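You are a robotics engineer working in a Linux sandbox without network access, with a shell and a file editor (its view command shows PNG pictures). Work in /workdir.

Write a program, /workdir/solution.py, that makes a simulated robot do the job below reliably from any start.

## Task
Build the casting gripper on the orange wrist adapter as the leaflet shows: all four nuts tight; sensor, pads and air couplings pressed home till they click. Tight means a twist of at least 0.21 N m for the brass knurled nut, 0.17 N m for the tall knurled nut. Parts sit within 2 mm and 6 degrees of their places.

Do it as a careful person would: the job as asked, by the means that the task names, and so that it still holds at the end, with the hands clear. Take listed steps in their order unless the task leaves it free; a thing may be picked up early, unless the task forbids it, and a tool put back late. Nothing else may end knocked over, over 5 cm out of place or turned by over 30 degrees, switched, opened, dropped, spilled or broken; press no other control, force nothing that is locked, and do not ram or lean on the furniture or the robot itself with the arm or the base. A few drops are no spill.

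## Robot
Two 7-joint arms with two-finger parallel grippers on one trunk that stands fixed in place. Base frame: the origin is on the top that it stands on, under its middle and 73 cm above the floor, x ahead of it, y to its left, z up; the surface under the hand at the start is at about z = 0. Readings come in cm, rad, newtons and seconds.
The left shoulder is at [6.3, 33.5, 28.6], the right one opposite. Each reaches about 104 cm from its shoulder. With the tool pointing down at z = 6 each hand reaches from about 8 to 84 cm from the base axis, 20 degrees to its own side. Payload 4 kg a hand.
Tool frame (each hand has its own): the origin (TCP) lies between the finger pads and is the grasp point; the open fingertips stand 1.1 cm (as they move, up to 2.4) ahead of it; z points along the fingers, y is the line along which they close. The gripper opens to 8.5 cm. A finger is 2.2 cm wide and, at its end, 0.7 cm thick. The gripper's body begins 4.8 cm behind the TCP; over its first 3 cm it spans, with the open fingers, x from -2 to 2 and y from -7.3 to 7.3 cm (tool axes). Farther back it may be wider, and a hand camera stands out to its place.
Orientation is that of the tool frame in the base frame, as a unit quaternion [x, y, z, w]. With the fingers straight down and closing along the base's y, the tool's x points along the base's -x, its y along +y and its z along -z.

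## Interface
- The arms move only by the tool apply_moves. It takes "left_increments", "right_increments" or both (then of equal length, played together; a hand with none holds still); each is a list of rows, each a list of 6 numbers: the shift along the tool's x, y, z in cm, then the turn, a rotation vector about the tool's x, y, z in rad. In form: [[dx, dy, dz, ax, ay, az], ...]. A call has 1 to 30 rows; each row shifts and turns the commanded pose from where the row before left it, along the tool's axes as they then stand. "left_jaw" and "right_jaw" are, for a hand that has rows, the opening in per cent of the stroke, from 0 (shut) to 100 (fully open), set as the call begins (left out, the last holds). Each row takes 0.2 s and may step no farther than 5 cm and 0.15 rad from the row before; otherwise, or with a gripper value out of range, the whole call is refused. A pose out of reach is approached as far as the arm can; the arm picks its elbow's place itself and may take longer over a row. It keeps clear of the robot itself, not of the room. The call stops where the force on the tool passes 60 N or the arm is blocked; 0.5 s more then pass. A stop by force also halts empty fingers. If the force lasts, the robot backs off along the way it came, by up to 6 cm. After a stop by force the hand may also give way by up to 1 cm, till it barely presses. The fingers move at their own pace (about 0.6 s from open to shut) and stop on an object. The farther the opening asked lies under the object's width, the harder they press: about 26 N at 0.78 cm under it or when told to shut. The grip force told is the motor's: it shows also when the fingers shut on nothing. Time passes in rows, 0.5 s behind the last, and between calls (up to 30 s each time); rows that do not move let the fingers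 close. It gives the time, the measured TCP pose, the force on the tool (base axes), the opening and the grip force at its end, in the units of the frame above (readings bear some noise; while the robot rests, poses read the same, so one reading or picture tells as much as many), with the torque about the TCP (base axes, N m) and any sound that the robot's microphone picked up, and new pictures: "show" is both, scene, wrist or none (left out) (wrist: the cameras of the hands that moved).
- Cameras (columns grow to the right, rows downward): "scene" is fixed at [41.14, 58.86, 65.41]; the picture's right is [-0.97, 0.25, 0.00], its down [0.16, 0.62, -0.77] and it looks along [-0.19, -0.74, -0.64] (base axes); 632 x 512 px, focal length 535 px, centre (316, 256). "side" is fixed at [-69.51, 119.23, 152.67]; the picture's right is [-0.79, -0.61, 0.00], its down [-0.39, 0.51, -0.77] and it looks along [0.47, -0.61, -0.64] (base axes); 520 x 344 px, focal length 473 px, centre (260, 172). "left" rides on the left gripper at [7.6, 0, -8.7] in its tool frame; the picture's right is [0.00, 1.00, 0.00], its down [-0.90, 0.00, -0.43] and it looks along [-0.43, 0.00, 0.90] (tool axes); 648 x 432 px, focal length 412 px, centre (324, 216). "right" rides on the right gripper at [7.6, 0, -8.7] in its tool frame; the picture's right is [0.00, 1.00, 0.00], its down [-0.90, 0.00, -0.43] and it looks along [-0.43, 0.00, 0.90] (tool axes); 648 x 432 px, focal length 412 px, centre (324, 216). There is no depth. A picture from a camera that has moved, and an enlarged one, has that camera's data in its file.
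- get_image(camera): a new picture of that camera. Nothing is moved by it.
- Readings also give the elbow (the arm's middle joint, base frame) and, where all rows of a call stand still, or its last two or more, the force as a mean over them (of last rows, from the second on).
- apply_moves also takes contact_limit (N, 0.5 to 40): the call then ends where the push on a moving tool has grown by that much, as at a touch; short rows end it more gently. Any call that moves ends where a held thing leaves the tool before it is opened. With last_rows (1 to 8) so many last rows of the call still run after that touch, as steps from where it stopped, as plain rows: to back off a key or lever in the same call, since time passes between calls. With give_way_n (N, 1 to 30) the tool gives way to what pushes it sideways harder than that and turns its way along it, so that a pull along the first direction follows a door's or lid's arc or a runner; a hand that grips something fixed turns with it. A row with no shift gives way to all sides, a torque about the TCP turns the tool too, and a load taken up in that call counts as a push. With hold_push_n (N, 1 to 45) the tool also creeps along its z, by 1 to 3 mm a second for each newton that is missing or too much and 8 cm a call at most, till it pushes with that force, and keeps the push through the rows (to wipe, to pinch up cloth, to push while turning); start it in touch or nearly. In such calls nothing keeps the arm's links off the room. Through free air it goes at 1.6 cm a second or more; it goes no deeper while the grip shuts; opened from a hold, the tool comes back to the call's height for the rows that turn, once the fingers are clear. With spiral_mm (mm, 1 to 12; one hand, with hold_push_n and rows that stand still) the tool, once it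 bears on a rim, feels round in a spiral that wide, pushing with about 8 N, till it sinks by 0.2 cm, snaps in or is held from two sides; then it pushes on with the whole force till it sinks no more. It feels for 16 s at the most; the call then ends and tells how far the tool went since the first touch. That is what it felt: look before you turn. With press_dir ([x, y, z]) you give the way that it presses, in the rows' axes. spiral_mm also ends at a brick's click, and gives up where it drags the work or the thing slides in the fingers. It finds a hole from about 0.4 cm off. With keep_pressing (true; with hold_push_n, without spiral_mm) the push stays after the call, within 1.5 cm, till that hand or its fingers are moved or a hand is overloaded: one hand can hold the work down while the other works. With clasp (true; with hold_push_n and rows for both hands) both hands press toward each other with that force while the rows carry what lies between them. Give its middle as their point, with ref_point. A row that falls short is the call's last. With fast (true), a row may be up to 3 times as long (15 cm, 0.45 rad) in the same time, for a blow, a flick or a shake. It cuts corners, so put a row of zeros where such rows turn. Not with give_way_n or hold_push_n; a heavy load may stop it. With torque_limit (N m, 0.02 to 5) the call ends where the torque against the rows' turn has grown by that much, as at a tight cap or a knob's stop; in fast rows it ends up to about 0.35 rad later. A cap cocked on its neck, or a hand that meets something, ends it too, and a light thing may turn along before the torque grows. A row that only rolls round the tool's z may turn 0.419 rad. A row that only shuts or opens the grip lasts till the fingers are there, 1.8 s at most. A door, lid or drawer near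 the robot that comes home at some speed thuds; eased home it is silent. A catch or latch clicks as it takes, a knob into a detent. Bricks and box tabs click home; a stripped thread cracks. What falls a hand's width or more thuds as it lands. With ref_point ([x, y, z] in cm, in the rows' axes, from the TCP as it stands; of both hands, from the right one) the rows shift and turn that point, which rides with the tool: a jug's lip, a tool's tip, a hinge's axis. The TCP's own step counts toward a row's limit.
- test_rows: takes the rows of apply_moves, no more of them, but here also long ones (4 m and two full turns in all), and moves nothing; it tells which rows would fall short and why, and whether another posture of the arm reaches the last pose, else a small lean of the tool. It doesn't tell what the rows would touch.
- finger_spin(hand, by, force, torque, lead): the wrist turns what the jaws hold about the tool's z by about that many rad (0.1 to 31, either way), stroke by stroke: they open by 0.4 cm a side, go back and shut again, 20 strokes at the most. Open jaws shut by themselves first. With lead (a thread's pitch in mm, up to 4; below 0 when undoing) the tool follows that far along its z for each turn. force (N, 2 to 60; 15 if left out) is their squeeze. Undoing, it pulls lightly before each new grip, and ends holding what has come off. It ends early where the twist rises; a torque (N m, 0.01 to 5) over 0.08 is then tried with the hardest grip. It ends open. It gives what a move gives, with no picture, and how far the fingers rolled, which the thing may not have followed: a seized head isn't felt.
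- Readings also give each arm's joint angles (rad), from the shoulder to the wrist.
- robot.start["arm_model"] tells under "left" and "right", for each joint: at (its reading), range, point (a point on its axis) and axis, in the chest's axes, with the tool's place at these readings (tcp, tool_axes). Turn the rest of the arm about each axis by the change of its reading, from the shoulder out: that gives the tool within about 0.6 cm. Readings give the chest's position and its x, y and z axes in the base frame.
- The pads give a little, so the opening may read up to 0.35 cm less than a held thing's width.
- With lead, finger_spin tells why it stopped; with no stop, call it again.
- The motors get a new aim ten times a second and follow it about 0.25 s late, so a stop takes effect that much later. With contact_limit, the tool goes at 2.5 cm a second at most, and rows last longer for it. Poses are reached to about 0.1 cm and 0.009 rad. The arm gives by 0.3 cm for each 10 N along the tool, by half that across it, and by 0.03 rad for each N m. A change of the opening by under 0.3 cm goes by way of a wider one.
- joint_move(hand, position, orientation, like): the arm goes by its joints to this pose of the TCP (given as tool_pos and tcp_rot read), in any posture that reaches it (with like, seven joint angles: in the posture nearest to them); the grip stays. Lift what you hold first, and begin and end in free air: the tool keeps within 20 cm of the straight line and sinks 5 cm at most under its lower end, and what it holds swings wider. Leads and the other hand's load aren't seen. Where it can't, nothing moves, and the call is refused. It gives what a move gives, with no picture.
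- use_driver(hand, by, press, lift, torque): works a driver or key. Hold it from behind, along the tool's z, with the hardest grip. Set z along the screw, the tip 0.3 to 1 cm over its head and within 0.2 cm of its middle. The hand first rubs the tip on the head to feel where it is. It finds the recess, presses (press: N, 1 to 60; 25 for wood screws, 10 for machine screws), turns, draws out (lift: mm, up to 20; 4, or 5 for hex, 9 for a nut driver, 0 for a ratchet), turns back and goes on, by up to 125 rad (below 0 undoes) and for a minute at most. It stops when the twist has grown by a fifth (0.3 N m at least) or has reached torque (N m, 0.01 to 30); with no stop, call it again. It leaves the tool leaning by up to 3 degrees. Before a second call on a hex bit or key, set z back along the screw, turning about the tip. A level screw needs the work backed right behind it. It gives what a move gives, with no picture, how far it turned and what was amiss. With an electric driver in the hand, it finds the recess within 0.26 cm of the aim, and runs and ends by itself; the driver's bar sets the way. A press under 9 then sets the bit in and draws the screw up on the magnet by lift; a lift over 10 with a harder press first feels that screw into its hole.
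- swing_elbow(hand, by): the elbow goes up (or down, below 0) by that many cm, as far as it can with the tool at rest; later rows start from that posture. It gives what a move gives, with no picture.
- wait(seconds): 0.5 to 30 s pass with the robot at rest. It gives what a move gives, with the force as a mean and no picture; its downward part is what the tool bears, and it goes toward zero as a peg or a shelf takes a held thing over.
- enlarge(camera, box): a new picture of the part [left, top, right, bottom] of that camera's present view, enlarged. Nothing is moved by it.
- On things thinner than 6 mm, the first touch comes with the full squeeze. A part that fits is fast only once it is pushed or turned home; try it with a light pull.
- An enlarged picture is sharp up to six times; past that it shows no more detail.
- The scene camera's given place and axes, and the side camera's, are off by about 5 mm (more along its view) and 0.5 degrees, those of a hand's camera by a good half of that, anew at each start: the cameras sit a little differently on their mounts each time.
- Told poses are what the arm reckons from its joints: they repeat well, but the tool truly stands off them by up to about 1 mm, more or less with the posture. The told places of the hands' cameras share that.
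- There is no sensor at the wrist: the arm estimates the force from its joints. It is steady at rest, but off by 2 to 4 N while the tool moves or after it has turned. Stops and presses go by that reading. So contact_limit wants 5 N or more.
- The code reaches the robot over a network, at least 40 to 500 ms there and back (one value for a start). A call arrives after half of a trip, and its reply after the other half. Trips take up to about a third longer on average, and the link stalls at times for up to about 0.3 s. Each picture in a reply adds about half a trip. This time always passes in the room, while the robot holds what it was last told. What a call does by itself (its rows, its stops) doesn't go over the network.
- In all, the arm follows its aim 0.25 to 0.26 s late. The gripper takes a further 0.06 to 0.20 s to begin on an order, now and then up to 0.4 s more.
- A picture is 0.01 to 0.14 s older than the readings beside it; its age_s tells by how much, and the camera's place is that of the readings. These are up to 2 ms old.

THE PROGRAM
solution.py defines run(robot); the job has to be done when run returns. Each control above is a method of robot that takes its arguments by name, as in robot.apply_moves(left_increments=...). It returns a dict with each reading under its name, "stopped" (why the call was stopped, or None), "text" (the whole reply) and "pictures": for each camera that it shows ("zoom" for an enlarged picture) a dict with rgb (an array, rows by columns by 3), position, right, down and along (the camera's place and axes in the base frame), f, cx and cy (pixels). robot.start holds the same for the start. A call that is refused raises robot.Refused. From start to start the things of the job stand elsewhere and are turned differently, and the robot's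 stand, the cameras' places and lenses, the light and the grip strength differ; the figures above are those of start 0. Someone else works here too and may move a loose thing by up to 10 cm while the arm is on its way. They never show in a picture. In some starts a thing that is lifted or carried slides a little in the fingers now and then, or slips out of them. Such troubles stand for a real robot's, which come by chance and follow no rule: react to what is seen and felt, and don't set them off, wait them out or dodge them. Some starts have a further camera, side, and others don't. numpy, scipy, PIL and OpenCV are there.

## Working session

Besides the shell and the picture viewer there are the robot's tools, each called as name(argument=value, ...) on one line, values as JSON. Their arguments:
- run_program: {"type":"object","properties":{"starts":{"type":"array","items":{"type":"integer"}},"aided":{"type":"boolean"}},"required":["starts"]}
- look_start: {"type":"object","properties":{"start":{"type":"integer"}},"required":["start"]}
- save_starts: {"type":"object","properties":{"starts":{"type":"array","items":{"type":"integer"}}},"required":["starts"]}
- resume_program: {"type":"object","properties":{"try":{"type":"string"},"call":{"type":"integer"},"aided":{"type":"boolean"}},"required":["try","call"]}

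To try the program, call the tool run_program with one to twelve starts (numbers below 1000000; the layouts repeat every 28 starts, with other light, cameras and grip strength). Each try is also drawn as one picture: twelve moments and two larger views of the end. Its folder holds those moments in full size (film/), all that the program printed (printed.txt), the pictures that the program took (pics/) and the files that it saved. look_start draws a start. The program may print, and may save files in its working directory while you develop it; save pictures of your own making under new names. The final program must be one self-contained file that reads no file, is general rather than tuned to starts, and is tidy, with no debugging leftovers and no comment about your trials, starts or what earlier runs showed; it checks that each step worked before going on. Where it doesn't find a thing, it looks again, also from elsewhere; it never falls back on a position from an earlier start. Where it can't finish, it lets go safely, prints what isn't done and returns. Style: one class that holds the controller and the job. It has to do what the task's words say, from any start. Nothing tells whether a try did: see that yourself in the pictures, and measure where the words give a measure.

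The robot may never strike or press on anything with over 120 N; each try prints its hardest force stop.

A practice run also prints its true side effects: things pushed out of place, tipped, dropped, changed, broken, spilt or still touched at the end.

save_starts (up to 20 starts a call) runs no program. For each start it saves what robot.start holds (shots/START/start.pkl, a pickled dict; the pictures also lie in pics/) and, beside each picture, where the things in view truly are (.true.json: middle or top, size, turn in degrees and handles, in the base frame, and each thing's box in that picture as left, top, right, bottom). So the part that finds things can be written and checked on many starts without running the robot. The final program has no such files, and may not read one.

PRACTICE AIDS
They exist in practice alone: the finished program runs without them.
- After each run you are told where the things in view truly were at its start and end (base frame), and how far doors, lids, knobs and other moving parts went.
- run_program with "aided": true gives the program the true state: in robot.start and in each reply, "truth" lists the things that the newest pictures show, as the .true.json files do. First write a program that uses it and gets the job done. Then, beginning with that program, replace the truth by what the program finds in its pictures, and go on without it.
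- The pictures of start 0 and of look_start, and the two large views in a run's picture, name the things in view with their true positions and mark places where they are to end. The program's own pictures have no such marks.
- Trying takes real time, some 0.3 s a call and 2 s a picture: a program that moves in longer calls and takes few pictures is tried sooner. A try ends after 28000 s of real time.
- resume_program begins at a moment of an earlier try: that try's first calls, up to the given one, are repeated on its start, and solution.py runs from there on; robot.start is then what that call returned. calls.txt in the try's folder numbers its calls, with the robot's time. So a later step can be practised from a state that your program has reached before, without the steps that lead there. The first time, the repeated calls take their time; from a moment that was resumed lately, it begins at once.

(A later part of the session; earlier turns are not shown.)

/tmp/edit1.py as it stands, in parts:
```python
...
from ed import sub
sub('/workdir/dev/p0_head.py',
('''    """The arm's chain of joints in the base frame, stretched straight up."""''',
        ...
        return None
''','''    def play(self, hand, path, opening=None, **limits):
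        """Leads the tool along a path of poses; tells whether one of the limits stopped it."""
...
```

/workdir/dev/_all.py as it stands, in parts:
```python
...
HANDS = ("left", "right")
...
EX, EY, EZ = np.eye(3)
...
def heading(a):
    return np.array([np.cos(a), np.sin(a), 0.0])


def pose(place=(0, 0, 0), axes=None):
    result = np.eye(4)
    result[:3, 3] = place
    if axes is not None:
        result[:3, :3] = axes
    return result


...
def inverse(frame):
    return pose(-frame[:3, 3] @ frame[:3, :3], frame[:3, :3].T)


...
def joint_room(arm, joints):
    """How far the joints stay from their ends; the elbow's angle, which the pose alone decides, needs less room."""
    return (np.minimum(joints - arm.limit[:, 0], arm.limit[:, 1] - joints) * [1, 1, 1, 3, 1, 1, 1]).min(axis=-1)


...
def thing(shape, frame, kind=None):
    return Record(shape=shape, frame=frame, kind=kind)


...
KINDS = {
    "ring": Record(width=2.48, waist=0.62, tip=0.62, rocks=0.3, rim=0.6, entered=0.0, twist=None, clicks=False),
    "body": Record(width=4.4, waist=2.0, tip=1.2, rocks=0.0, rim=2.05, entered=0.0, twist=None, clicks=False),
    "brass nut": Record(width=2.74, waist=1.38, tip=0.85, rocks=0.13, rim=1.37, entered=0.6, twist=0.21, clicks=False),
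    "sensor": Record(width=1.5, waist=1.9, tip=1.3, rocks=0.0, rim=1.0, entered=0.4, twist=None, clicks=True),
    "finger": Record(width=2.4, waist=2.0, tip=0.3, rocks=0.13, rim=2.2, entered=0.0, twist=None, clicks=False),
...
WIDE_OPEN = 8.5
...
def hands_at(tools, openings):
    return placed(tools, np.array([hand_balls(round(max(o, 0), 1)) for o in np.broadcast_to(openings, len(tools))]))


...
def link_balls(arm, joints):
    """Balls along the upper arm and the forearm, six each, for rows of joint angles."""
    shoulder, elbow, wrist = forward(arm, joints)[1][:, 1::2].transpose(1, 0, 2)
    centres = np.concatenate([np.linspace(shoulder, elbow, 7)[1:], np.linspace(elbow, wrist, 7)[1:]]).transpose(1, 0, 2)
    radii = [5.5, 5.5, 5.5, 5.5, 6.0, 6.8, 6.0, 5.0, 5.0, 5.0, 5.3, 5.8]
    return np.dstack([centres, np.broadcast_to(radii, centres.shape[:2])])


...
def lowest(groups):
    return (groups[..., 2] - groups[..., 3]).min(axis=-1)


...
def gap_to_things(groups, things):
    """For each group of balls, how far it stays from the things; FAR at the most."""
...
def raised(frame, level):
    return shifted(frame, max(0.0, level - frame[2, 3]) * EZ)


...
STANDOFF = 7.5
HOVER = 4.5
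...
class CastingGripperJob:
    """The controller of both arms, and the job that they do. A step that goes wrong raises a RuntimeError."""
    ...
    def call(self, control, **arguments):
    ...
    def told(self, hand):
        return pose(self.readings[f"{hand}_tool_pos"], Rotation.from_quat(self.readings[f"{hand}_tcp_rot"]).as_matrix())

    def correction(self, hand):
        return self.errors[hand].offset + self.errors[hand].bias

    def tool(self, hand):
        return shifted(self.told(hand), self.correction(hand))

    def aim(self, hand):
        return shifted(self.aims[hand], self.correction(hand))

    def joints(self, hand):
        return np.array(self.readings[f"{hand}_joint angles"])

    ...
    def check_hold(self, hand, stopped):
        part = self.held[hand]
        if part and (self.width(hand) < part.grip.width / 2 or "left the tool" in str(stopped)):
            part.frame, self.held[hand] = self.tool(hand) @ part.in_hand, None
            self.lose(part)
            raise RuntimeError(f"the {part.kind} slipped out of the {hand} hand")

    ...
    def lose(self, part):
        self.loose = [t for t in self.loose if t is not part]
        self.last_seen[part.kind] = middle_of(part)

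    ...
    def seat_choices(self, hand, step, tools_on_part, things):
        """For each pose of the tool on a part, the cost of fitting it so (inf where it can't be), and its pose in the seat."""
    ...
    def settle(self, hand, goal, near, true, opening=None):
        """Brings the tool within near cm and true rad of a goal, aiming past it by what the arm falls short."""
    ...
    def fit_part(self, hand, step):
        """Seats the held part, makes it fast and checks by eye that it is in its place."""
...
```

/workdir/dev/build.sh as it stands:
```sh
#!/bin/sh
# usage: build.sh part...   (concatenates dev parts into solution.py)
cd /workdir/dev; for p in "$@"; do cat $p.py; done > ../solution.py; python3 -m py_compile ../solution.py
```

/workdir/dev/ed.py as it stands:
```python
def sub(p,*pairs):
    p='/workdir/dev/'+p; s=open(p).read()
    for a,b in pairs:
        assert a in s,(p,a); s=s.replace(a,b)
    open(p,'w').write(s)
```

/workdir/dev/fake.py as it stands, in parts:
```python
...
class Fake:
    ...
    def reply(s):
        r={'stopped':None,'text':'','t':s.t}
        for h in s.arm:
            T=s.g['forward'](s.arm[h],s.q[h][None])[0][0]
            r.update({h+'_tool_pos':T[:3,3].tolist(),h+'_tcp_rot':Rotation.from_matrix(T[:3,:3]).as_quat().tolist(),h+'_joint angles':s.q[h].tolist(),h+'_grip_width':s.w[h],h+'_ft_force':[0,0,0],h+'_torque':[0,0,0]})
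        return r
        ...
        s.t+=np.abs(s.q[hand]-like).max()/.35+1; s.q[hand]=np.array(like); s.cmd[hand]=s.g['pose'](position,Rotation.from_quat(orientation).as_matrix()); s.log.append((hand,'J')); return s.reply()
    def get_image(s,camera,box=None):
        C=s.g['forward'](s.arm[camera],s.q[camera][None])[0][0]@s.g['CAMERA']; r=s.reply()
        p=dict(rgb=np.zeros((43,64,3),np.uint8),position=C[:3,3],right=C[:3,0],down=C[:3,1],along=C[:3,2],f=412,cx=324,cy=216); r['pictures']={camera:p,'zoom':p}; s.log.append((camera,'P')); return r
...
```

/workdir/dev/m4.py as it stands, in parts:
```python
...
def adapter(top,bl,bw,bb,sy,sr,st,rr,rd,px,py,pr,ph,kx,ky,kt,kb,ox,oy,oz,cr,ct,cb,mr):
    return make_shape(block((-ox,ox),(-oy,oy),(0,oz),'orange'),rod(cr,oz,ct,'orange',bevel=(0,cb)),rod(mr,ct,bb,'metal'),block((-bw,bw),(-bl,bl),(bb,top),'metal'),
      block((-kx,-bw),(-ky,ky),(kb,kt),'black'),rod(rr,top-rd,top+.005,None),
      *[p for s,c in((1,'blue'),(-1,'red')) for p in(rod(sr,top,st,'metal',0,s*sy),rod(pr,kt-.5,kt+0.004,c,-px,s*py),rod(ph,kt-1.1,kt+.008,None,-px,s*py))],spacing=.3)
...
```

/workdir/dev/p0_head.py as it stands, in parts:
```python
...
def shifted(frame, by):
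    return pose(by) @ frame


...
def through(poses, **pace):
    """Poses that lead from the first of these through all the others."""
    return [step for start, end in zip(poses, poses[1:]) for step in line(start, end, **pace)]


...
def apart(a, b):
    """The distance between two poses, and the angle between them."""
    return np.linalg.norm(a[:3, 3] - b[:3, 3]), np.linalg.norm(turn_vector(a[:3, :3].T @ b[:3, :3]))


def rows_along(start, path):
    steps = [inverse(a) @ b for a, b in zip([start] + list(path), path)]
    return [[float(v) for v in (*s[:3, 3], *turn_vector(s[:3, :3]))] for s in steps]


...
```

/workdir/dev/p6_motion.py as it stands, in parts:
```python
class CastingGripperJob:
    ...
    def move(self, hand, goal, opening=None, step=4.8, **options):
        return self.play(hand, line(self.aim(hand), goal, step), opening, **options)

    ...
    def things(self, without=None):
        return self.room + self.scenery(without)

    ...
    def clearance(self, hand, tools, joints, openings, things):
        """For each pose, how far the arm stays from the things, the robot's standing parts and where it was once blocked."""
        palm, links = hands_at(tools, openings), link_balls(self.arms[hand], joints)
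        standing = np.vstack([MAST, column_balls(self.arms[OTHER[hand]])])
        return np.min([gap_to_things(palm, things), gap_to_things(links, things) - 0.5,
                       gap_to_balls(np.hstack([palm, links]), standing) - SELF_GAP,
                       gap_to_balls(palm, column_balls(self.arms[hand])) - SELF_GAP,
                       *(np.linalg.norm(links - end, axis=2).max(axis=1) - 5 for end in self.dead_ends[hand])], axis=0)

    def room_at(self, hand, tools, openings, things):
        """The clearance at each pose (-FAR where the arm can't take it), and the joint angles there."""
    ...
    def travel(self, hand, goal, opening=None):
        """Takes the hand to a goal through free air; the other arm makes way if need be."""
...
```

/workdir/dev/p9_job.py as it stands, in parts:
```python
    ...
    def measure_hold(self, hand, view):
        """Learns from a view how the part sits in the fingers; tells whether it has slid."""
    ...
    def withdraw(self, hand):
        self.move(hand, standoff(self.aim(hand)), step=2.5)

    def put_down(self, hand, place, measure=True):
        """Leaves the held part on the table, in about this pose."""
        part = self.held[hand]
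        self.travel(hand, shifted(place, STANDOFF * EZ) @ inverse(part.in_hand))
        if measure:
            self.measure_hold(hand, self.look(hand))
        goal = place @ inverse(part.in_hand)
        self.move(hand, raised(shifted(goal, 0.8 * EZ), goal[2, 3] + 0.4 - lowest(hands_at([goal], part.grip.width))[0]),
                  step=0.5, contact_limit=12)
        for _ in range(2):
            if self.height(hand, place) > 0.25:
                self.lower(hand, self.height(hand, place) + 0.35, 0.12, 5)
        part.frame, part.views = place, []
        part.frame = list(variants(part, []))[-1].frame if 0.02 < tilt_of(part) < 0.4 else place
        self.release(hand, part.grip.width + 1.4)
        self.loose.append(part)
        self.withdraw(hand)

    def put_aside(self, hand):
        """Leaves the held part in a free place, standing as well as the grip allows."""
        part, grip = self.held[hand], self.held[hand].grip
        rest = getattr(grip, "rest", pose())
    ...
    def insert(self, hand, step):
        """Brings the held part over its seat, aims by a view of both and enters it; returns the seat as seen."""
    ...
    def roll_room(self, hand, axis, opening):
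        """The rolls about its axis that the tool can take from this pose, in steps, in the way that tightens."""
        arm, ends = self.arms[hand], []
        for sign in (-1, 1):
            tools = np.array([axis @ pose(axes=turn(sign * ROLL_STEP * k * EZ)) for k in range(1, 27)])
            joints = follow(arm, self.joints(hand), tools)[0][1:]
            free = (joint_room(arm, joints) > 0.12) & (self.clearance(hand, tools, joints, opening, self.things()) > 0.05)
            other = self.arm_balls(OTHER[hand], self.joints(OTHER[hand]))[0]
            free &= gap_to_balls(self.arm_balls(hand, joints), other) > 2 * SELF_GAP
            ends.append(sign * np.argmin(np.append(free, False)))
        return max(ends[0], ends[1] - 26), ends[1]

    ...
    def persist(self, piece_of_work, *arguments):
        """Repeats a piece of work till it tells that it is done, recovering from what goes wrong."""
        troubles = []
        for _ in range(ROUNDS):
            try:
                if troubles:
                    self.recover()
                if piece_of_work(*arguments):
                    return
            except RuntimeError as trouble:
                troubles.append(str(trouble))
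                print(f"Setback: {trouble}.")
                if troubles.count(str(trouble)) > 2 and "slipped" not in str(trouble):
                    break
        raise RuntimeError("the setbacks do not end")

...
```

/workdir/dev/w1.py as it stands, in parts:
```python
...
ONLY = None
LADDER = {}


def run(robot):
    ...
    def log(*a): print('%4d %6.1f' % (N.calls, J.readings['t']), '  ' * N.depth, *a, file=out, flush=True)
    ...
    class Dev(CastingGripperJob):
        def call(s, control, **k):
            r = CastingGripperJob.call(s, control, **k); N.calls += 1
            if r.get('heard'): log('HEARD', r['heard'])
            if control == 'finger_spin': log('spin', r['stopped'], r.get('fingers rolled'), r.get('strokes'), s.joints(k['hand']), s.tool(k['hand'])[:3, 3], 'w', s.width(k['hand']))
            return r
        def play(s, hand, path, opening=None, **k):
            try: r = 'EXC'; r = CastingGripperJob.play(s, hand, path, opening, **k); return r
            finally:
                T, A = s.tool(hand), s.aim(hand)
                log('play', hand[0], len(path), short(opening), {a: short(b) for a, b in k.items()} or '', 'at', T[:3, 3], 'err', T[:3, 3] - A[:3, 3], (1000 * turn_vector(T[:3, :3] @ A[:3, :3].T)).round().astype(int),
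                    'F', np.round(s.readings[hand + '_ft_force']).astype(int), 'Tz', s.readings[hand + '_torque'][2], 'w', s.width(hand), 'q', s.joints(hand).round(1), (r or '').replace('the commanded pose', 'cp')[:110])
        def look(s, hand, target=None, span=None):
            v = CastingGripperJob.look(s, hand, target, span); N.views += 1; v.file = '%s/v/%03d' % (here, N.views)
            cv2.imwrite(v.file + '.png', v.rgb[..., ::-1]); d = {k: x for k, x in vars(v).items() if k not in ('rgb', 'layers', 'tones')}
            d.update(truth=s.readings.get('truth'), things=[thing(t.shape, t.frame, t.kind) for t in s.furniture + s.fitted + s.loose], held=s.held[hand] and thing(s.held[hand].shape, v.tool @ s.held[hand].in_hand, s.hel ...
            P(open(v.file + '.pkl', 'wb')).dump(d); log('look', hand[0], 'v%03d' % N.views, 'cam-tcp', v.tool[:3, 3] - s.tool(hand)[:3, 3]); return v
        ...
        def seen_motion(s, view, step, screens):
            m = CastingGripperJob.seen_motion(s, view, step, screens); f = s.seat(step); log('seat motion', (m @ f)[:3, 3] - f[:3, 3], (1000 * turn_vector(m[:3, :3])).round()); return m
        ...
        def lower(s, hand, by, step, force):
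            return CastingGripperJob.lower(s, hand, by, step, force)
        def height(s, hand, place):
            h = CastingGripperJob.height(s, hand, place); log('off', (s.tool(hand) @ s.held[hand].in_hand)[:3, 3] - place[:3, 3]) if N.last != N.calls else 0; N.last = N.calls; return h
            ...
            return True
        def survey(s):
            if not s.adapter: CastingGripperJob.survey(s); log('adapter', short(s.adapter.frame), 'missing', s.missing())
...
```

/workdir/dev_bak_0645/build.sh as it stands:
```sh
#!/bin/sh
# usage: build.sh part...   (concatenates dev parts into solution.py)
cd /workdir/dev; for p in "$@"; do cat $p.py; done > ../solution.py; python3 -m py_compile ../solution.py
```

```bash
cd /workdir; python3 - <<'EOF'
s=open('/tmp/edit1.py').read().replace("sub('/workdir/dev/","sub('")
a=s.index("''','''    def play(self, hand, path, opening=None, **limits):"); b=s.index("sub('p0_head.py',('''def rows_along")
s=s[:a]+"""''','''    def send(self, hand, path, **options):
        \"\"\"Has the arm play up to 30 rows, given as the told poses that they join; tells why it was stopped, if it was.\"\"\"
        stopped = self.call("apply_moves", **{f"{hand}_increments": rows_along(path)}, **options)["stopped"] or ""
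        self.aims[hand] = self.told(hand) if stopped else path[-1]
        if "on the row's line" in stopped:
            self.aims[hand] = min(through(path, step=0.02, swing=0.01), key=lambda passed: np.dot(apart(passed, self.told(hand)), (1, 2)))
        self.check_hold(hand, stopped)
        return stopped

    def play(self, hand, path, opening=None, **options):
        \"\"\"Leads the tool along a path of poses; tells whether a limit among the options stopped it.

        An arm that is held up otherwise goes a little way back, and shuns that posture for a while.
        \"\"\"
        path, at = [self.aims[hand]] + [shifted(step, -self.correction(hand)) for step in path], 0
        if opening is not None:
            self.openings[hand] = opening
            options[f"{hand}_jaw"] = float(np.clip(opening / WIDE_OPEN * 100, 0, 100))
        while at < len(path) - 1:
            stopped = self.send(hand, path[at:at + 31], **options)
            reached = at + np.argmin([np.dot(apart(passed, self.told(hand)), (1, 30)) for passed in path[at:at + 31]])
            if "asked" in stopped:
                return True
            if "left the tool" in stopped:
                path, at = through([self.aims[hand]] + path[reached:]), 0
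            elif stopped or np.dot(apart(self.told(hand), self.aims[hand]), (1, 8)) > 1.8:
                self.dead_ends[hand].append(link_balls(self.arms[hand], self.joints(hand)[None])[0])
                for way in ([self.told(hand)], path[:reached or 1][::-1][:5]):
                    self.send(hand, [self.aims[hand]] + through([self.aims[hand]] + way)[:30])
                raise RuntimeError(f"the {hand} arm was held up ({stopped or 'it fell short'})")
            else:
                at += 30
        return False
'''))
"""+s[b:]
s=s.replace('path, at = through([self.aims[hand]] + path[reached:]), 0','path, at = [self.aims[hand]] + through([self.aims[hand]] + path[reached:]), 0')
open('/tmp/edit1.py','w').write(s)
EOF
python3 /tmp/edit1.py; cat dev/t_dry.py
```

```text
from t_plan import *
def dry(L):
    J=job(L); R=J.robot; T=time.time(); out=[]
    J.confirm=lambda part,view:None
    J.seen_in_seat=lambda h,s,seat:seat
    J.measure_hold=lambda h,v:False
    J.survey=lambda:None
    take=J.take; am=R.apply_moves; cur=[0]
    def tk(plan): cur[0]=plan.grip.width; take(plan)
    J.take=tk
    def moves(**k):
        r=am(**k)
        for h in HANDS:
            if k.get(h+'_jaw')==0: R.w[h]=cur[0]
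        r=R.reply(); r['heard']='snap'; return r
    R.apply_moves=moves
    def spin(hand,**k): r=R.reply(); r['stopped']='twist'; return r
    R.finger_spin=spin
    J.lower=lambda h,by,step,force:J.move(h,shifted(J.aim(h),-min(by-.35,2.5 if force<10 else .3)*EZ),step=step)
    rr=J.roll_room
    def roll(*a): r=rr(*a); out.append(r); return r
    J.roll_room=roll
    J.build()
    return L,round(R.t),len(R.log),round(time.time()-T),out,sum(l[1]=='J' for l in R.log)
if __name__=='__main__':
    for r in Pool(2).imap(dry,[int(a) for a in sys.argv[1:]] or range(28)): print(r,flush=True)
```

```bash
cd /workdir; cat > /tmp/edit2.py <<'EOF'
import sys; sys.path.insert(0,'/workdir/dev')
from ed import sub
sub('p9_job.py',
('''        """Leaves the held part on the table, in about this pose."""
        part = self.held[hand]
        self.travel(hand, shifted(place, STANDOFF * EZ) @ inverse(part.in_hand))
        if measure:
            self.measure_hold(hand, self.look(hand))
        goal = place @ inverse(part.in_hand)
        self.move(hand, raised(shifted(goal, 0.8 * EZ), goal[2, 3] + 0.4 - lowest(hands_at([goal], part.grip.width))[0]),
                  step=0.5, contact_limit=12)
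''','''        """Leaves the held part on the table, in about this pose; one that has swung far in the fingers must be looked for."""
        part = self.held[hand]
        planned = place @ inverse(part.in_hand)
        self.travel(hand, shifted(planned, STANDOFF * EZ))
        if measure:
            self.measure_hold(hand, self.look(hand))
        goal = place @ inverse(part.in_hand)
        swung = apart(goal, planned)[1] > 0.3 or self.room_at(hand, [shifted(goal, 1.5 * EZ)], part.grip.width, self.things())[0][0] < 0
        if swung:
            goal, part.in_hand = planned, inverse(planned) @ place
        self.move(hand, raised(shifted(goal, 0.8 * EZ), goal[2, 3] + 0.4 - lowest(hands_at([goal], part.grip.width))[0]),
                  step=0.5, contact_limit=12)
'''),
('''        self.loose.append(part)
        self.withdraw(hand)

    def put_aside''','''        self.loose.append(part)
        if swung:
            self.lose(part)
        self.withdraw(hand)

    def put_aside'''),
('''        troubles = []
''','''        troubles, self.dead_ends = [], {hand: [] for hand in HANDS}
'''),
('''            free = (joint_room(arm, joints) > 0.12) & (self.clearance(hand, tools, joints, opening, self.things()) > 0.05)
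''','''            free = (joint_room(arm, joints) > 0.12) & (sag(arm, joints) < 2.5 * MOST_SAG)
            free &= self.clearance(hand, tools, joints, opening, self.things()) > 0.05
'''))
sub('p6_motion.py',('gap_to_things(links, things) - 0.5','gap_to_things(links, things) - 1'))
sub('fake.py',('''    def get_image''','''    def swing_elbow(s,hand,by):
        g=s.g; a=s.arm[hand]; q=s.q[hand]; q0=q
        for _ in range(60):
            if g['sag'](a,q)[0]<.5: break
            T,P,A=g['forward'](a,q[None]); Jm=np.concatenate([np.cross(A[0],T[0,:3,3]-P[0])/100,A[0]],axis=1); n=np.linalg.svd(Jm)[0][:,-1]
            c=[g['approach'](a,(q+k*n)[None],s.cmd[hand][None],2)[0][0] for k in (-.08,.08)]; c=min(c,key=lambda x:g['sag'](a,x)[0])
            if np.abs(c).max()>3.05: break
            q=c
        s.q[hand]=q; s.t+=1.2+np.abs(q-q0).max()/.5; s.log.append((hand,'S')); return s.reply()
    def get_image'''))
sub('t_dry.py',("sum(l[1]=='J' for l in R.log)","'J',sum(l[1]=='J' for l in R.log),'S',sum(l[1]=='S' for l in R.log),'minq6 %.2f'%min(q[5] for h,q in R.trace)"))
sub('w1.py',("'q', s.joints(hand).round(1), (r or '').replace('the commanded pose', 'cp')[:110])","'q', s.joints(hand).round(1), 'STOP' if r is True else r or '')"),
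("            if r.get('heard'): log('HEARD', r['heard'])\n","            if r.get('heard'): log('HEARD', r['heard'])\n            if r.get('stopped') and 'asked' not in r['stopped']: log('STOPPED', r['stopped'][:120])\n            if control in ('swing_elbow', 'joint_move'): log(control, s.joints(k['hand']).round(1), 'sag %.1f' % sag(s.arms[k['hand']], s.joints(k['hand']))[0])\n"))
EOF
python3 /tmp/edit2.py; cd dev; time python3 t_plan.py 2>&1 | cut -c1-330
```

```text
Traceback (most recent call last):
  File "/workdir/dev/t_plan.py", line 7, in <module>
    g=load('p0_head','p1_shapes','p2_parts','p3_vision','p4_space','p5_find','p5b_identify','p5c_grasp','p6_motion','p7_survey','p8_plan','p9_job'); globals().update(g)
  File "/workdir/dev/devlib.py", line 6, in load
    exec(compile(''.join(open(f'/workdir/dev/{p}.py').read() for p in parts),'/workdir/dev/_all.py','exec'),g)
         ~~~~~~~^^^^^^^^^^^^^^^^^^^^^^^^^^^^^^^^^^^^^^^^^^^^^^^^^^^^^^^^^^^^^^^^^^^^^^^^^^^^^^^^^^^^^^^^^^^
  File "/workdir/dev/_all.py", line 1395
    self.dead_ends[hand].append(link_balls(self.arms[hand], self.joints(hand)[None])[0])
                                      ^
SyntaxError: invalid syntax
real	0m0.440s
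user	0m0.278s
sys	0m0.078s
```

```bash
cd /workdir/dev; sed -i 's/\[\*sags\[1:-1\] > max(MOST_SAG, sags\[0\] + 2), True\]/np.append(sags[1:-1] > max(MOST_SAG, sags[0] + 2), True)/' p6_motion.py; time python3 t_plan.py 2>&1 | cut -c1-330
```

```text
0 (7s) E | finger:r c23 g0.21 L12 T0->T7 L4 | body:r c37 g0.32 L14 | brass nut:r c14 g0.47 L38 T89->T90 L37 | brass nut:r c19 g0.49 L25 T90->T7 L57 | sensor:l c5 g0.66 L28 T0->T0 L28 | finger:r c3 g0.67 L13 T1->T0 L12
1 (5s) E | tall nut:r c23 g0.41 L21 T79->T0 L63 | body:l c18 g0.10 L2 T0->T0 L2 | finger:r c6 g0.67 L5 T24->T0 L30 | pad:l c22 g0.62 L38 T91->T15 L39 | pad:l c30 g0.63 L8
2 (4s) E | pad:l c11 g0.61 L18 T0->T0 L18 | body:r c39 g0.22 L29 | sensor:l c4 g0.54 L6 T0->T0 L6 | sensor:r c25 g0.71 L7 | pad:r c26 g0.43 L7
3 (8s) E | tall nut:r c13 g0.42 L15 T0->T0 L15 | E | finger:l c8 g0.67 L7 T10->T0 L3 | E | pad:r c25 g0.21 L27 T0->T0 L27 | finger:r c5 g0.58 L17 T0->T7 L10 | tall nut:r c6 g0.73 L24 T0->T0 L24
4 (10s) E | finger:r c10 g0.56 L0 T90->T90 L1 | body:l c51 g0.17 L29 | finger:r c6 g0.63 L3 T90->T90 L3 | finger:r c17 g0.58 L39 T90->T0 L51 | pad:r c12 g0.66 L21 T0->T0 L21 | blue coupling:r c4 g0.70 L8 T0->T0 L8
5 (7s) E | pad:r c12 g0.46 L16 T0->T0 L16 | ring:l c19 g0.39 L14 T0->T0 L14 | ring:r c23 g0.65 L7 | sensor:l c2 g0.71 L1 T0->T0 L1 | sensor:r c23 g0.71 L7 | tall nut:r c16 g0.52 L38 T85->T0 L47 | pad:r c24 g0.38 L7 | pad:r c25 g0.34 L7
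6 (7s) E | finger:r c7 g0.67 L20 T0->T7 L13 | ring:l c16 g0.52 L22 T0->T0 L22 | ring:r c25 g0.65 L7 | sensor:l c3 g0.71 L1 T0->T0 L1 | sensor:r c24 g0.71 L7 | pad:l c24 g0.47 L23 T89->T15 L52 | blue coupling:r c27 g0.72 L7 | red coupling:l c3 g0.70 L3 T0->T0 L3 | red coupling:r c24 g0.72 L7
7 (7s) E | pad:r c13 g0.47 L2 T0->T0 L2 | ring:r c33 g0.11 L7 | brass nut:l c9 g0.56 L15 T0->T0 L15 | sensor:l c4 g0.61 L18 T0->T0 L18 | sensor:r c23 g0.71 L7 | finger:r c10 g0.61 L7 T90->T90 L7 | finger:r c18 g0.54 L29 T90->T0 L61
8 (8s) E | finger:l c7 g0.67 L18 T18->T0 L2 | E | finger:r c2 g0.67 L19 T0->T0 L19 | brass nut:r c11 g0.55 L23 T0->T7 L16 | brass nut:r c21 g0.59 L44 T95->T7 L44 | blue coupling:r c27 g0.21 L27 T89->T0 L62
9 (8s) E | finger:r c6 g0.66 L8 T8->T0 L4 | ring:l c16 g0.39 L19 T0->T0 L19 | body:r c18 g0.20 L2 T0->T0 L2 | brass nut:r c11 g0.64 L33 T0->T0 L33 | pad:l c22 g0.43 L7 | pad:l c14 g0.57 L35 T0->T0 L35 | pad:l c23 g0.38 L7 | blue coupling:l c26 g0.72 L7
10 (8s) E | finger:l c7 g0.66 L18 T14->T0 L10 | ring:r c20 g0.40 L27 T0->T0 L27 | body:l c32 g0.67 L14 | tall nut:r c5 g0.74 L21 T0->T0 L21 | red coupling:r c7 g0.72 L33 T0->T0 L33
11 (4s) sensor:l c5 g0.69 L28 T0->T0 L28 | sensor:l c22 g0.71 L7 | pad:r c24 g0.43 L7 | pad:l c24 g0.43 L7
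12 (6s) E | finger:r c13 g0.20 L11 T0->T0 L11 | E | blue coupling:r c7 g0.44 L12 T0->T0 L12 | body:l c16 g0.17 L2 T0->T0 L2 | pad:l c31 g0.43 L7
13 (6s) E | tall nut:l c3 g0.72 L9 T0->T0 L9 | ring:r c37 g0.30 L17 T89->T17 L63 | brass nut:r c24 g0.27 L7 | brass nut:r c6 g0.61 L18 T0->T0 L18 | tall nut:r c7 g0.73 L29 T0->T0 L29 | pad:r c24 g0.43 L7
14 (11s) E | finger:l c11 g0.62 L7 T90->T90 L3 | brass nut:r c9 g0.60 L24 T90->T90 L23 | brass nut:l c16 g0.62 L39 T90->T7 L43 | finger:r c24 g0.45 L19 T90->T7 L64 | tall nut:r c7 g0.73 L31 T0->T0 L31 | tall nut:l c10 g0.74 L27 T0->T0 L27 | pad:l c26 g0.59 L51 T91->T15 L24 | blue coupling:r c7 g0.60 L34 T0->T0 L34
15 (8s) E | blue coupling:r c3 g0.64 L18 T0->T0 L18 | E | pad:l c27 g0.24 L32 T180->T90 L58 | E | finger:r c3 g0.67 L11 T4->T0 L9 | ring:r c23 g0.63 L7 | body:r c21 g0.67 L24 T0->T0 L24 | sensor:r c23 g0.71 L7 | tall nut:r c13 g0.55 L38 T79->T0 L41 | pad:l c22 g0.68 L33 T86->T15 L39 | pad:r c26 g0.34 L30 T90->T15 L45 | red coupl
16 (8s) E | sensor:r c6 g0.62 L21 T0->T0 L21 | E | pad:l c13 g0.71 L12 T0->T0 L12 | E | brass nut:r c30 g0.12 L46 T180->T90 L44 | body:r c23 g0.67 L29 | brass nut:r c20 g0.48 L34 T90->T0 L56 | finger:r c3 g0.67 L8 T0->T0 L8 | pad:r c24 g0.38 L7 | blue coupling:r c23 g0.62 L7 | red coupling:l c3 g0.72 L5 T0->T0 L5
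17 (7s) E | tall nut:r c7 g0.52 L4 T0->T0 L4 | body:r c23 g0.61 L37 T0->T0 L37 | finger:r c3 g0.67 L11 T0->T0 L11 | pad:l c38 g0.21 L7
18 (5s) E | finger:r c9 g0.57 L8 T1->T0 L8 | E | finger:r c3 g0.67 L6 T3->T0 L4 | ring:r c24 g0.63 L7 | tall nut:r c21 g0.63 L28 T180->T90 L62 | tall nut:r c18 g0.47 L29 T90->T0 L61 | pad:r c23 g0.43 L7 | pad:r c25 g0.43 L7 | blue coupling:r c6 g0.72 L27 T0->T0 L27 | blue coupling:r c23 g0.72 L7
19 (8s) brass nut:r c18 g0.50 L24 T88->T7 L57 | tall nut:r c13 g0.63 L45 T80->T0 L35 | tall nut:r c26 g0.23 L8 T82->T90 L1 | tall nut:r c17 g0.59 L25 T90->T0 L65 | pad:l c10 g0.53 L12 T0->T0 L12 | blue coupling:l c5 g0.61 L13 T0->T0 L13 | red coupling:l c13 g0.72 L34 T0->T0 L34
20 (7s) E | sensor:r c4 g0.69 L19 T0->T0 L19 | E | brass nut:r c8 g0.58 L4 T0->T7 L4 | finger:r c9 g0.64 L8 T90->T90 L8 | finger:r c17 g0.60 L20 T90->T7 L62 | pad:l c8 g0.60 L2 T0->T0 L2 | pad:r c24 g0.38 L7 | red coupling:l c10 g0.69 L18 T0->T0 L18
21 (6s) brass nut:r c12 g0.57 L39 T0->T0 L39 | brass nut:r c19 g0.31 L7 T54->T7 L40
22 (7s) E | red coupling:r c6 g0.68 L21 T0->T0 L21 | sensor:r c33 g0.15 L7 | finger:r c3 g0.67 L19 T0->T0 L19 | pad:l c15 g0.46 L18 T0->T0 L18 | pad:l c26 g0.41 L18 T91->T15 L58
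23 (4s) E | tall nut:r c18 g0.53 L28 T80->T0 L52 | body:l c22 g0.67 L25 T0->T0 L25 | body:r c22 g0.67 L29 | sensor:r c26 g0.51 L7 | pad:r c23 g0.43 L7 | pad:l c15 g0.49 L25 T0->T0 L25 | pad:r c26 g0.38 L7
24 (32s) E | pad:r c34 g0.12 L21 T0->T15 L36 | E | tall nut(body):l c15 g0.21 L1 T0->T0 L1 11s | E | tall nut:l c9 g0.20 L1 T0->T0 L1 11s | ring:l c24 g0.44 L41 T0->T17 L23 | brass nut:r c10 g0.48 L25 T0->T0 L25 | finger:r c4 g0.61 L21 T0->T0 L21 | blue coupling:l c21 g0.37 L31 T0->T0 L31
25 (10s) E | pad:r c13 g0.44 L11 T0->T0 L11 | E | finger:r c4 g0.47 L1 T0->T0 L1 | sensor:r c9 g0.49 L29 T0->T0 L29 | finger:l c5 g0.60 L11 T73->T90 L6 | finger:l c18 g0.52 L41 T90->T7 L42 | pad:l c12 g0.58 L24 T127->T90 L18 | pad:l c22 g0.67 L42 T90->T15 L33
26 (6s) E | sensor:l c11 g0.32 L30 T0->T0 L30 | E | finger:l c4 g0.67 L9 T7->T0 L6 | ring:r c24 g0.63 L7 | brass nut:l c17 g0.10 L0
27 (6s) body:r c44 g0.37 L29 | brass nut:r c7 g0.58 L16 T0->T0 L16 | brass nut:r c20 g0.64 L13 T55->T0 L57 | pad:l c11 g0.69 L9 T0->T0 L9
real	1m54.850s
user	3m32.958s
sys	0m4.738s
```

```bash
cd /workdir/dev; (python3 t_dry.py > /tmp/dry.txt 2>&1 &); python3 - <<'EOF'
import sys; sys.path.insert(0,'/workdir/dev')
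from ed import sub
sub('w1.py',('''        def survey(s):''','''        def fit_part(s, hand, step):
            if step.kind not in TRIALS: return CastingGripperJob.fit_part(s, hand, step)
            G['trials'](s, hand, step, log, versus, NAMES)
        def survey(s):'''),('LADDER = {}\n','LADDER = {}\nTRIALS = ()\n'))
EOF
cat > x_ring.py <<'EOF'


TRIALS = ('ring',)
def trials(s, hand, step, log, versus, NAMES):
    import random, os
    random.seed(os.getcwd()); part, kind = s.held[hand], KINDS[step.kind]; first = part.in_hand
    def truth():
        s.call('get_image', camera=hand); t = [t for t in s.readings['truth'] if t['name'] == NAMES[step.kind]]
        return (t[0]['tilt'], np.array(t[0]['centre'])) if t else (-1, np.zeros(3))
    cases = [(m, d, r) for m in (0, 0.1, 0.2, 0.3) for d, r in ((0.2, 0.3), (0.3, 0.3), (0.3, 0.45), (0.2, 0))] * 2; random.shuffle(cases)
    for mag, depth, radius in cases:
        (cost,), (seat,) = s.seat_choices(hand, step, [shifted(inverse(part.in_hand), 0.3 * EZ)], s.things())
        s.move(hand, shifted(seat, (kind.rim + HOVER) * EZ) @ inverse(part.in_hand))
        view = s.look(hand); s.measure_hold(hand, view)
        seat = s.seen_motion(view, step, [thing(part.shape, view.tool @ part.in_hand)]) @ seat
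        a = random.uniform(0, 6.28); off = mag * heading(a)
        s.settle(hand, shifted(seat, off + (kind.rim + 0.4) * EZ) @ inverse(part.in_hand), 0.07, 0.012)
        at = (s.tool(hand) @ part.in_hand)[:3, 3] - seat[:3, 3]; F0 = s.readings[hand + '_ft_force'][2]
        middle = shifted(s.aim(hand), (kind.rim - depth - s.height(hand, seat)) * EZ)
        s.move(hand, middle, step=0.15); h1, F1 = s.height(hand, seat), s.readings[hand + '_ft_force'][2] - F0; t1, c1 = truth()
        if radius:
            s.play(hand, [shifted(middle, min(0.08 + radius * k / 18, radius) * heading(k * np.pi / 3)) for k in range(24)] + [middle])
        h2, F2 = s.height(hand, seat), s.readings[hand + '_ft_force'][2] - F0; t2, c2 = truth()
        s.lower(hand, h2 + 0.2, 0.1, 7); h3, F3 = s.height(hand, seat), s.readings[hand + '_ft_force'][2] - F0; t3, c3 = truth()
        log('TRIAL mag %.1f depth %.1f rad %.2f' % (mag, depth, radius), 'at(tool)', at @ s.tool(hand)[:3, :3] * [1, 1, 0], '| h %.2f F %.0f T%d z%.2f | h %.2f F %.0f T%d z%.2f | h %.2f F %.0f T%d z%.2f' % (h1, F1, t1, c1[2], h2, F2, t2, c2[2], h3, F3, t3, c3[2]), 'end', ((s.tool(hand) @ part.in_hand)[:3, 3] - seat[:3, 3])[:2], 'true', (c3 - seat[:3, 3])[:2])
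        s.move(hand, shifted(s.aim(hand), 1.5 * EZ), step=0.4)
        if t3 > 2:
            s.move(hand, shifted(seat, s.adapter.frame[:3, 1] * 5 + (kind.rim + 0.7) * EZ) @ inverse(first), step=1.0)
            s.lower(hand, 1.3, 0.15, 15); t4, c4 = truth(); log('LEVELLED T%d' % t4); part.in_hand = first
            s.move(hand, shifted(s.aim(hand), 1.5 * EZ), step=0.4)
    raise KeyboardInterrupt
EOF
./build.sh p0_head p1_shapes p2_parts p3_vision p4_space p5_find p5b_identify p5c_grasp p6_motion p7_survey p8_plan p9_job w1 x_ring; sleep 150; cat /tmp/dry.txt
```

```text
(0, 1213, 741, 46, [(np.int64(-8), np.int64(18)), (np.int64(-4), np.int64(22))], 'J', 2, 'S', 21, 'minq6 0.35')
(1, 983, 595, 36, [(np.int64(-8), np.int64(18)), (np.int64(-9), np.int64(17))], 'J', 2, 'S', 24, 'minq6 0.45')
(2, 925, 569, 36, [(np.int64(-5), np.int64(21)), (np.int64(-4), np.int64(22))], 'J', 10, 'S', 9, 'minq6 0.24')
(3, 930, 586, 40, [(np.int64(-5), np.int64(21)), (np.int64(-4), np.int64(22))], 'J', 2, 'S', 11, 'minq6 0.12')
(4, 909, 558, 43, [(np.int64(-19), np.int64(7)), (np.int64(-12), np.int64(14))], 'J', 9, 'S', 9, 'minq6 0.30')
(5, 1023, 578, 38, [(np.int64(0), np.int64(26)), (np.int64(-3), np.int64(23))], 'J', 8, 'S', 15, 'minq6 0.27')
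```

run_program(starts=[113,87,109,132], aided=true)

```text
start 113: the program ran to its end; ended at 498 s after 298 calls; force stops 0; side effects: gr ring is still touched; picture: runs/019_start113/film.png
truly, at the start (base frame, cm): centring ring middle [23.2, 2.0, 2.1], turned -171.0 degrees; gripper body middle [22.8, -28.0, 3.2], turned -90.0 degrees; gripper finger middle [50.3, -56.9, 2.2], turned 89.0 degrees; gripper finger middle [19.9, -58.4, 3.2], turned -18.0 degrees; part sensor middle [14.7, -18.5, 1.4], turned -78.0 degrees; blue air coupling middle [47.5, -20.0, 1.7], turned 77.0 degrees; red air coupling middle [34.5, 6.0, 2.1], turned 151.0 degrees; brass knurled nut middle [35.2, -63.3, 1.0], turned -168.0 degrees; brass knurled nut middle [26.5, -65.9, 1.0], turned -3.0 degrees; tall knurled nut middle [27.7, -39.5, 1.0], turned -35.0 degrees; tall knurled nut middle [37.1, -43.8, 1.9], turned 15.0 degrees; nylon finger pad middle [15.4, -5.6, 1.1], turned -167.0 degrees; nylon finger pad middle [50.9, -3.9, 1.1], turned -95.0 degrees; parts board middle [33.8, -53.5, 0.8], turned -90.0 degrees; leaflet middle [62.0, -22.2, 13.3], turned -93.0 degrees; parts board middle [32.4, -1.9, 0.8], turned -106.0 degrees
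truly, at the end (base frame, cm): centring ring middle [22.1, 6.9, 10.3], turned 147.0 degrees; gripper body middle [22.8, -28.0, 3.2], turned -90.0 degrees; gripper finger middle [50.3, -56.9, 2.2], turned 89.0 degrees; gripper finger middle [19.9, -58.4, 3.2], turned -18.0 degrees; part sensor middle [14.7, -18.5, 1.4], turned -78.0 degrees; blue air coupling middle [47.5, -20.0, 1.7], turned 77.0 degrees; red air coupling middle [35.4, 9.3, 0.9], turned 164.0 degrees; brass knurled nut middle [35.2, -63.3, 1.0], turned -168.0 degrees; brass knurled nut middle [26.5, -65.9, 1.0], turned -3.0 degrees; tall knurled nut middle [45.8, -41.1, 1.9], turned -143.0 degrees; tall knurled nut middle [37.1, -43.8, 1.9], turned 15.0 degrees; nylon finger pad middle [15.4, -5.6, 1.1], turned -167.0 degrees; nylon finger pad middle [50.9, -3.9, 1.1], turned -95.0 degrees; parts board middle [32.4, -1.9, 0.8], turned -106.0 degrees; knurled valve cap middle [23.8, 23.0, 2.8], turned 90.0 degrees; knurled pump nut middle [31.3, 22.5, 2.8], turned 90.0 degrees
Setback: the right arm was held up (it fell short).
Setback: the left arm was held up (it fell short).
Setback: the left arm was held up (it fell short).
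Setback: the left arm was held up (it fell short).
Giving up: the setbacks do not end.
Setback: the left arm was held up (it fell short).
Setback: the left arm was held up (it fell short).
Setback: the left arm was held up (it fell short).
The hands could not be taken clear.
Not fitted: ring, body, brass nut, brass nut, sensor, finger, finger, tall nut, tall nut, pad, pad, blue coupling, red coupling.
t 498 calls 298 cpu 50

start 87: the program ran to its end; ended at 1669 s after 1186 calls; force stops 0; side effects: gr ring is still touched; picture: runs/019_start87/film.png
truly, at the start (base frame, cm): centring ring middle [29.4, -2.9, 0.6], turned -70.0 degrees; gripper body middle [18.8, -21.1, 3.2], turned 88.0 degrees; gripper finger middle [26.4, -21.5, 2.7], turned -61.0 degrees; gripper finger middle [25.7, -40.8, 3.7], turned 58.0 degrees; part sensor middle [23.3, -1.7, 1.4], turned 152.0 degrees; blue air coupling middle [54.5, 1.8, 1.7], turned -137.0 degrees; red air coupling middle [11.2, -12.9, 1.7], turned -133.0 degrees; brass knurled nut middle [36.7, -55.3, 1.0], turned -19.0 degrees; brass knurled nut middle [44.0, -31.2, 1.0], turned -52.0 degrees; tall knurled nut middle [40.2, -23.0, 2.7], turned 119.0 degrees; tall knurled nut middle [14.6, -42.8, 1.9], turned 78.0 degrees; nylon finger pad middle [29.7, -8.3, 1.1], turned -57.0 degrees; nylon finger pad middle [31.8, 16.9, 2.6], turned 136.0 degrees; leaflet middle [58.5, -26.7, 13.3], turned -89.0 degrees; parts board middle [33.8, -43.5, 0.8], turned -90.0 degrees; parts board middle [32.2, 11.6, 0.8], turned -100.0 degrees
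truly, at the end (base frame, cm): centring ring middle [36.0, -13.2, 8.5], turned -105.0 degrees; gripper body middle [18.8, -21.1, 3.2], turned 88.0 degrees; gripper finger middle [48.9, 5.0, 2.2], turned 30.0 degrees; gripper finger middle [25.7, -40.8, 3.7], turned 58.0 degrees; part sensor middle [23.3, -1.7, 1.4], turned 152.0 degrees; blue air coupling middle [54.5, 1.8, 1.7], turned -137.0 degrees; red air coupling middle [11.2, -12.9, 1.7], turned -133.0 degrees; brass knurled nut middle [36.7, -55.3, 1.0], turned -19.0 degrees; brass knurled nut middle [44.0, -31.2, 1.0], turned -52.0 degrees; tall knurled nut middle [49.0, 23.0, 1.9], turned 93.0 degrees; tall knurled nut middle [14.6, -42.8, 1.9], turned 78.0 degrees; nylon finger pad middle [42.9, -4.1, 1.1], turned -128.0 degrees; nylon finger pad middle [31.8, 16.9, 2.6], turned 136.0 degrees; pump rotor middle [43.8, 34.0, 3.7], turned 90.0 degrees; knurled pump nut middle [37.3, 32.5, 2.8], turned 90.0 degrees; knurled pump nut middle [31.3, 32.5, 2.8], turned 90.0 degrees
Setback: the pad needs another grip.
Setback: the right arm was held up (it fell short).
Setback: the right arm was held up (it fell short).
lf.fit_part(plan.hand, step)
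    ~~~~~~~~~~~~~^^^^^^^^^^^^^^^^^
  File "solution.py", line 2279, in fit_part
    G['trials'](s, hand, step, log, versus, NAMES)
    ~~~~~~~~~~~^^^^^^^^^^^^^^^^^^^^^^^^^^^^^^^^^^^
  File "solution.py", line 2344, in trials
    raise KeyboardInterrupt
KeyboardInterrupt

t 1669 calls 1186 cpu 65

start 109: the program ran to its end; ended at 1714 s after 947 calls; force stops 0; side effects: gr ring is still touched; picture: runs/019_start109/film.png
truly, at the start (base frame, cm): centring ring middle [35.3, 41.1, 2.1], turned -6.0 degrees; gripper body middle [14.8, 6.7, 3.2], turned -95.0 degrees; gripper finger middle [34.1, -9.0, 3.7], turned -8.0 degrees; gripper finger middle [43.6, -23.7, 1.8], turned -89.0 degrees; part sensor middle [7.6, 23.4, 1.4], turned 112.0 degrees; blue air coupling middle [47.9, 29.5, 1.7], turned -111.0 degrees; red air coupling middle [38.5, 19.2, 1.7], turned -85.0 degrees; brass knurled nut middle [12.9, -14.7, 1.0], turned 16.0 degrees; brass knurled nut middle [39.9, -2.2, 1.0], turned -86.0 degrees; tall knurled nut middle [23.1, -4.5, 1.9], turned 113.0 degrees; tall knurled nut middle [39.0, -14.7, 3.4], turned 168.0 degrees; nylon finger pad middle [22.6, 43.0, 1.2], turned 20.0 degrees; nylon finger pad middle [35.6, 0.4, 1.9], turned 177.0 degrees; leaflet middle [55.3, -2.4, 13.3], turned -92.0 degrees; parts board middle [29.2, -16.4, 0.8], turned -88.0 degrees; pump rotor middle [38.8, 59.0, 3.7], turned 90.0 degrees
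truly, at the end (base frame, cm): centring ring middle [31.0, 11.8, 7.8], turned 106.0 degrees; gripper body middle [14.8, 6.7, 3.2], turned -95.0 degrees; gripper finger middle [43.8, 24.0, 2.2], turned 30.0 degrees; gripper finger middle [43.6, -23.7, 1.8], turned -89.0 degrees; part sensor middle [7.6, 23.4, 1.4], turned 112.0 degrees; blue air coupling middle [47.9, 29.5, 1.7], turned -111.0 degrees; red air coupling middle [38.5, 19.2, 1.7], turned -85.0 degrees; brass knurled nut middle [12.9, -14.7, 1.0], turned 16.0 degrees; brass knurled nut middle [39.9, -2.2, 1.0], turned -86.0 degrees; tall knurled nut middle [23.1, -4.5, 1.9], turned 113.0 degrees; tall knurled nut middle [39.0, -14.7, 3.4], turned 168.0 degrees; nylon finger pad middle [22.6, 43.0, 1.2], turned 20.0 degrees; nylon finger pad middle [43.8, 42.1, 1.1], turned 103.0 degrees; parts board middle [27.4, 32.8, 0.8], turned -80.0 degrees; leaflet middle [55.3, -2.4, 13.3], turned -92.0 degrees; parts board middle [29.2, -16.4, 0.8], turned -88.0 degrees
Setback: the left arm was held up (it fell short).
Setback: the left arm was held up (it fell short).
lf.fit_part(plan.hand, step)
    ~~~~~~~~~~~~~^^^^^^^^^^^^^^^^^
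  File "solution.py", line 2279, in fit_part
    G['trials'](s, hand, step, log, versus, NAMES)
    ~~~~~~~~~~~^^^^^^^^^^^^^^^^^^^^^^^^^^^^^^^^^^^
  File "solution.py", line 2344, in trials
    raise KeyboardInterrupt
KeyboardInterrupt

t 1714 calls 947 cpu 61

start 132: the program ran to its end; ended at 1170 s after 813 calls; force stops 0; side effects: gr ring is still touched; picture: runs/019_start132/film.png
truly, at the start (base frame, cm): centring ring middle [36.9, -25.0, 2.1], turned 122.0 degrees; gripper body middle [12.2, -67.4, 3.2], turned -13.0 degrees; gripper finger middle [37.0, -97.9, 1.2], turned -10.0 degrees; gripper finger middle [45.8, -66.5, 2.2], turned 85.0 degrees; part sensor middle [36.7, -42.2, 1.4], turned -31.0 degrees; blue air coupling middle [19.6, -52.6, 1.7], turned -69.0 degrees; red air coupling middle [16.7, -33.9, 2.2], turned -132.0 degrees; brass knurled nut middle [42.6, -55.5, 1.8], turned -4.0 degrees; brass knurled nut middle [24.8, -55.0, 1.0], turned -132.0 degrees; tall knurled nut middle [13.2, -53.9, 1.9], turned -113.0 degrees; tall knurled nut middle [14.1, -81.7, 1.9], turned 28.0 degrees; nylon finger pad middle [21.5, -19.9, 1.1], turned -11.0 degrees; nylon finger pad middle [42.8, -45.9, 1.1], turned 167.0 degrees; leaflet middle [61.0, -57.9, 13.3], turned -91.0 degrees; pump rotor middle [43.8, -6.0, 3.7], turned 90.0 degrees; pump liner middle [43.8, 2.0, 2.4], turned 90.0 degrees
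truly, at the end (base frame, cm): centring ring middle [35.9, -57.8, 7.2], turned -150.0 degrees; gripper body middle [12.2, -67.4, 3.2], turned -13.0 degrees; gripper finger middle [37.0, -97.9, 1.2], turned -10.0 degrees; gripper finger middle [45.8, -66.5, 2.2], turned 85.0 degrees; part sensor middle [48.9, -29.0, 1.4], turned 139.0 degrees; blue air coupling middle [19.6, -52.6, 1.7], turned -69.0 degrees; red air coupling middle [16.6, -33.9, 2.2], turned -131.0 degrees; brass knurled nut middle [42.6, -55.5, 1.8], turned -4.0 degrees; brass knurled nut middle [24.8, -55.0, 1.0], turned -132.0 degrees; tall knurled nut middle [13.2, -53.9, 1.9], turned -113.0 degrees; tall knurled nut middle [14.1, -81.7, 1.9], turned 28.0 degrees; nylon finger pad middle [21.5, -19.9, 1.1], turned -11.0 degrees; nylon finger pad middle [42.8, -45.9, 1.1], turned 167.0 degrees; leaflet middle [61.0, -57.9, 13.3], turned -91.0 degrees; parts board middle [29.2, -31.5, 0.8], turned -89.0 degrees; parts board middle [32.5, -86.4, 0.8], turned -89.0 degrees
Setback: the right arm was held up (it fell short).
Setback: the right arm was held up (it fell short).
lf.fit_part(plan.hand, step)
    ~~~~~~~~~~~~~^^^^^^^^^^^^^^^^^
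  File "solution.py", line 2279, in fit_part
    G['trials'](s, hand, step, log, versus, NAMES)
    ~~~~~~~~~~~^^^^^^^^^^^^^^^^^^^^^^^^^^^^^^^^^^^
  File "solution.py", line 2344, in trials
    raise KeyboardInterrupt
KeyboardInterrupt

t 1170 calls 813 cpu 53
```

```bash
cd /workdir; cat /tmp/dry.txt | sed 's/np.int64//g' | cut -c1-200 | tail -50; for r in 87 109 132; do grep -h -E "TRIAL|LEVELLED" runs/019_start$r/log.txt | sed -E 's/^ *[0-9]+ +[0-9.]+ +//' ; done > /tmp/ring.txt; wc -l /tmp/ring.txt
```

```text
(0, 1213, 741, 46, [((-8), (18)), ((-4), (22))], 'J', 2, 'S', 21, 'minq6 0.35')
(1, 983, 595, 36, [((-8), (18)), ((-9), (17))], 'J', 2, 'S', 24, 'minq6 0.45')
(2, 925, 569, 36, [((-5), (21)), ((-4), (22))], 'J', 10, 'S', 9, 'minq6 0.24')
(3, 930, 586, 40, [((-5), (21)), ((-4), (22))], 'J', 2, 'S', 11, 'minq6 0.12')
(4, 909, 558, 43, [((-19), (7)), ((-12), (14))], 'J', 9, 'S', 9, 'minq6 0.30')
(5, 1023, 578, 38, [((0), (26)), ((-3), (23))], 'J', 8, 'S', 15, 'minq6 0.27')
(6, 970, 588, 37, [((-8), (18)), ((-1), (25))], 'J', 4, 'S', 20, 'minq6 0.41')
(7, 1007, 590, 38, [((-2), (24)), ((-2), (23))], 'J', 8, 'S', 19, 'minq6 0.33')
(8, 1020, 604, 41, [((-2), (24))], 'J', 2, 'S', 15, 'minq6 0.41')
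(9, 142, 78, 5, [], 'J', 5, 'S', 0, 'minq6 0.33')
(10, 1046, 610, 40, [((-1), (25)), ((-6), (20))], 'J', 2, 'S', 20, 'minq6 0.37')
(11, 861, 538, 41, [((0), (26)), ((-12), (14))], 'J', 6, 'S', 8, 'minq6 0.39')
(12, 1088, 620, 44, [((-9), (17)), ((-7), (19))], 'J', 2, 'S', 22, 'minq6 0.19')
(13, 1149, 691, 62, [((-9), (17)), ((-9), (17))], 'J', 4, 'S', 25, 'minq6 0.31')
(14, 429, 245, 15, [((-8), (18))], 'J', 2, 'S', 7, 'minq6 0.12')
(15, 987, 603, 56, [((-1), (25)), ((-5), (18))], 'J', 9, 'S', 10, 'minq6 0.18')
(16, 1018, 652, 83, [((-4), (22)), ((-3), (23))], 'J', 2, 'S', 12, 'minq6 0.28')
(17, 1051, 613, 81, [((-8), (18)), ((-7), (19))], 'J', 2, 'S', 29, 'minq6 0.31')
(18, 874, 564, 70, [((-1), (25)), ((0), (26))], 'J', 3, 'S', 9, 'minq6 0.16')
(19, 1063, 643, 64, [((-5), (21)), ((0), (26))], 'J', 11, 'S', 14, 'minq6 0.33')
(20, 952, 576, 45, [((-4), (22)), ((-18), (8))], 'J', 7, 'S', 14, 'minq6 0.30')
(21, 1012, 634, 49, [((-18), (8)), ((-5), (21))], 'J', 2, 'S', 11, 'minq6 0.42')
(22, 892, 561, 38, [((0), (26)), ((-21), (5))], 'J', 6, 'S', 15, 'minq6 0.28')
(23, 932, 585, 43, [((-3), (23)), ((-5), (18))], 'J', 10, 'S', 13, 'minq6 0.37')
(24, 2363, 1413, 121, [((-10), (16)), ((-10), (16))], 'J', 2, 'S', 47, 'minq6 0.42')
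(25, 924, 569, 46, [((-7), (19)), ((-19), (7))], 'J', 9, 'S', 7, 'minq6 0.35')
(26, 915, 566, 45, [((-12), (14)), ((-3), (23))], 'J', 7, 'S', 9, 'minq6 0.43')
(27, 1160, 686, 40, [((-5), (21)), ((-2), (24))], 'J', 8, 'S', 29, 'minq6 0.42')
260 /tmp/ring.txt
```

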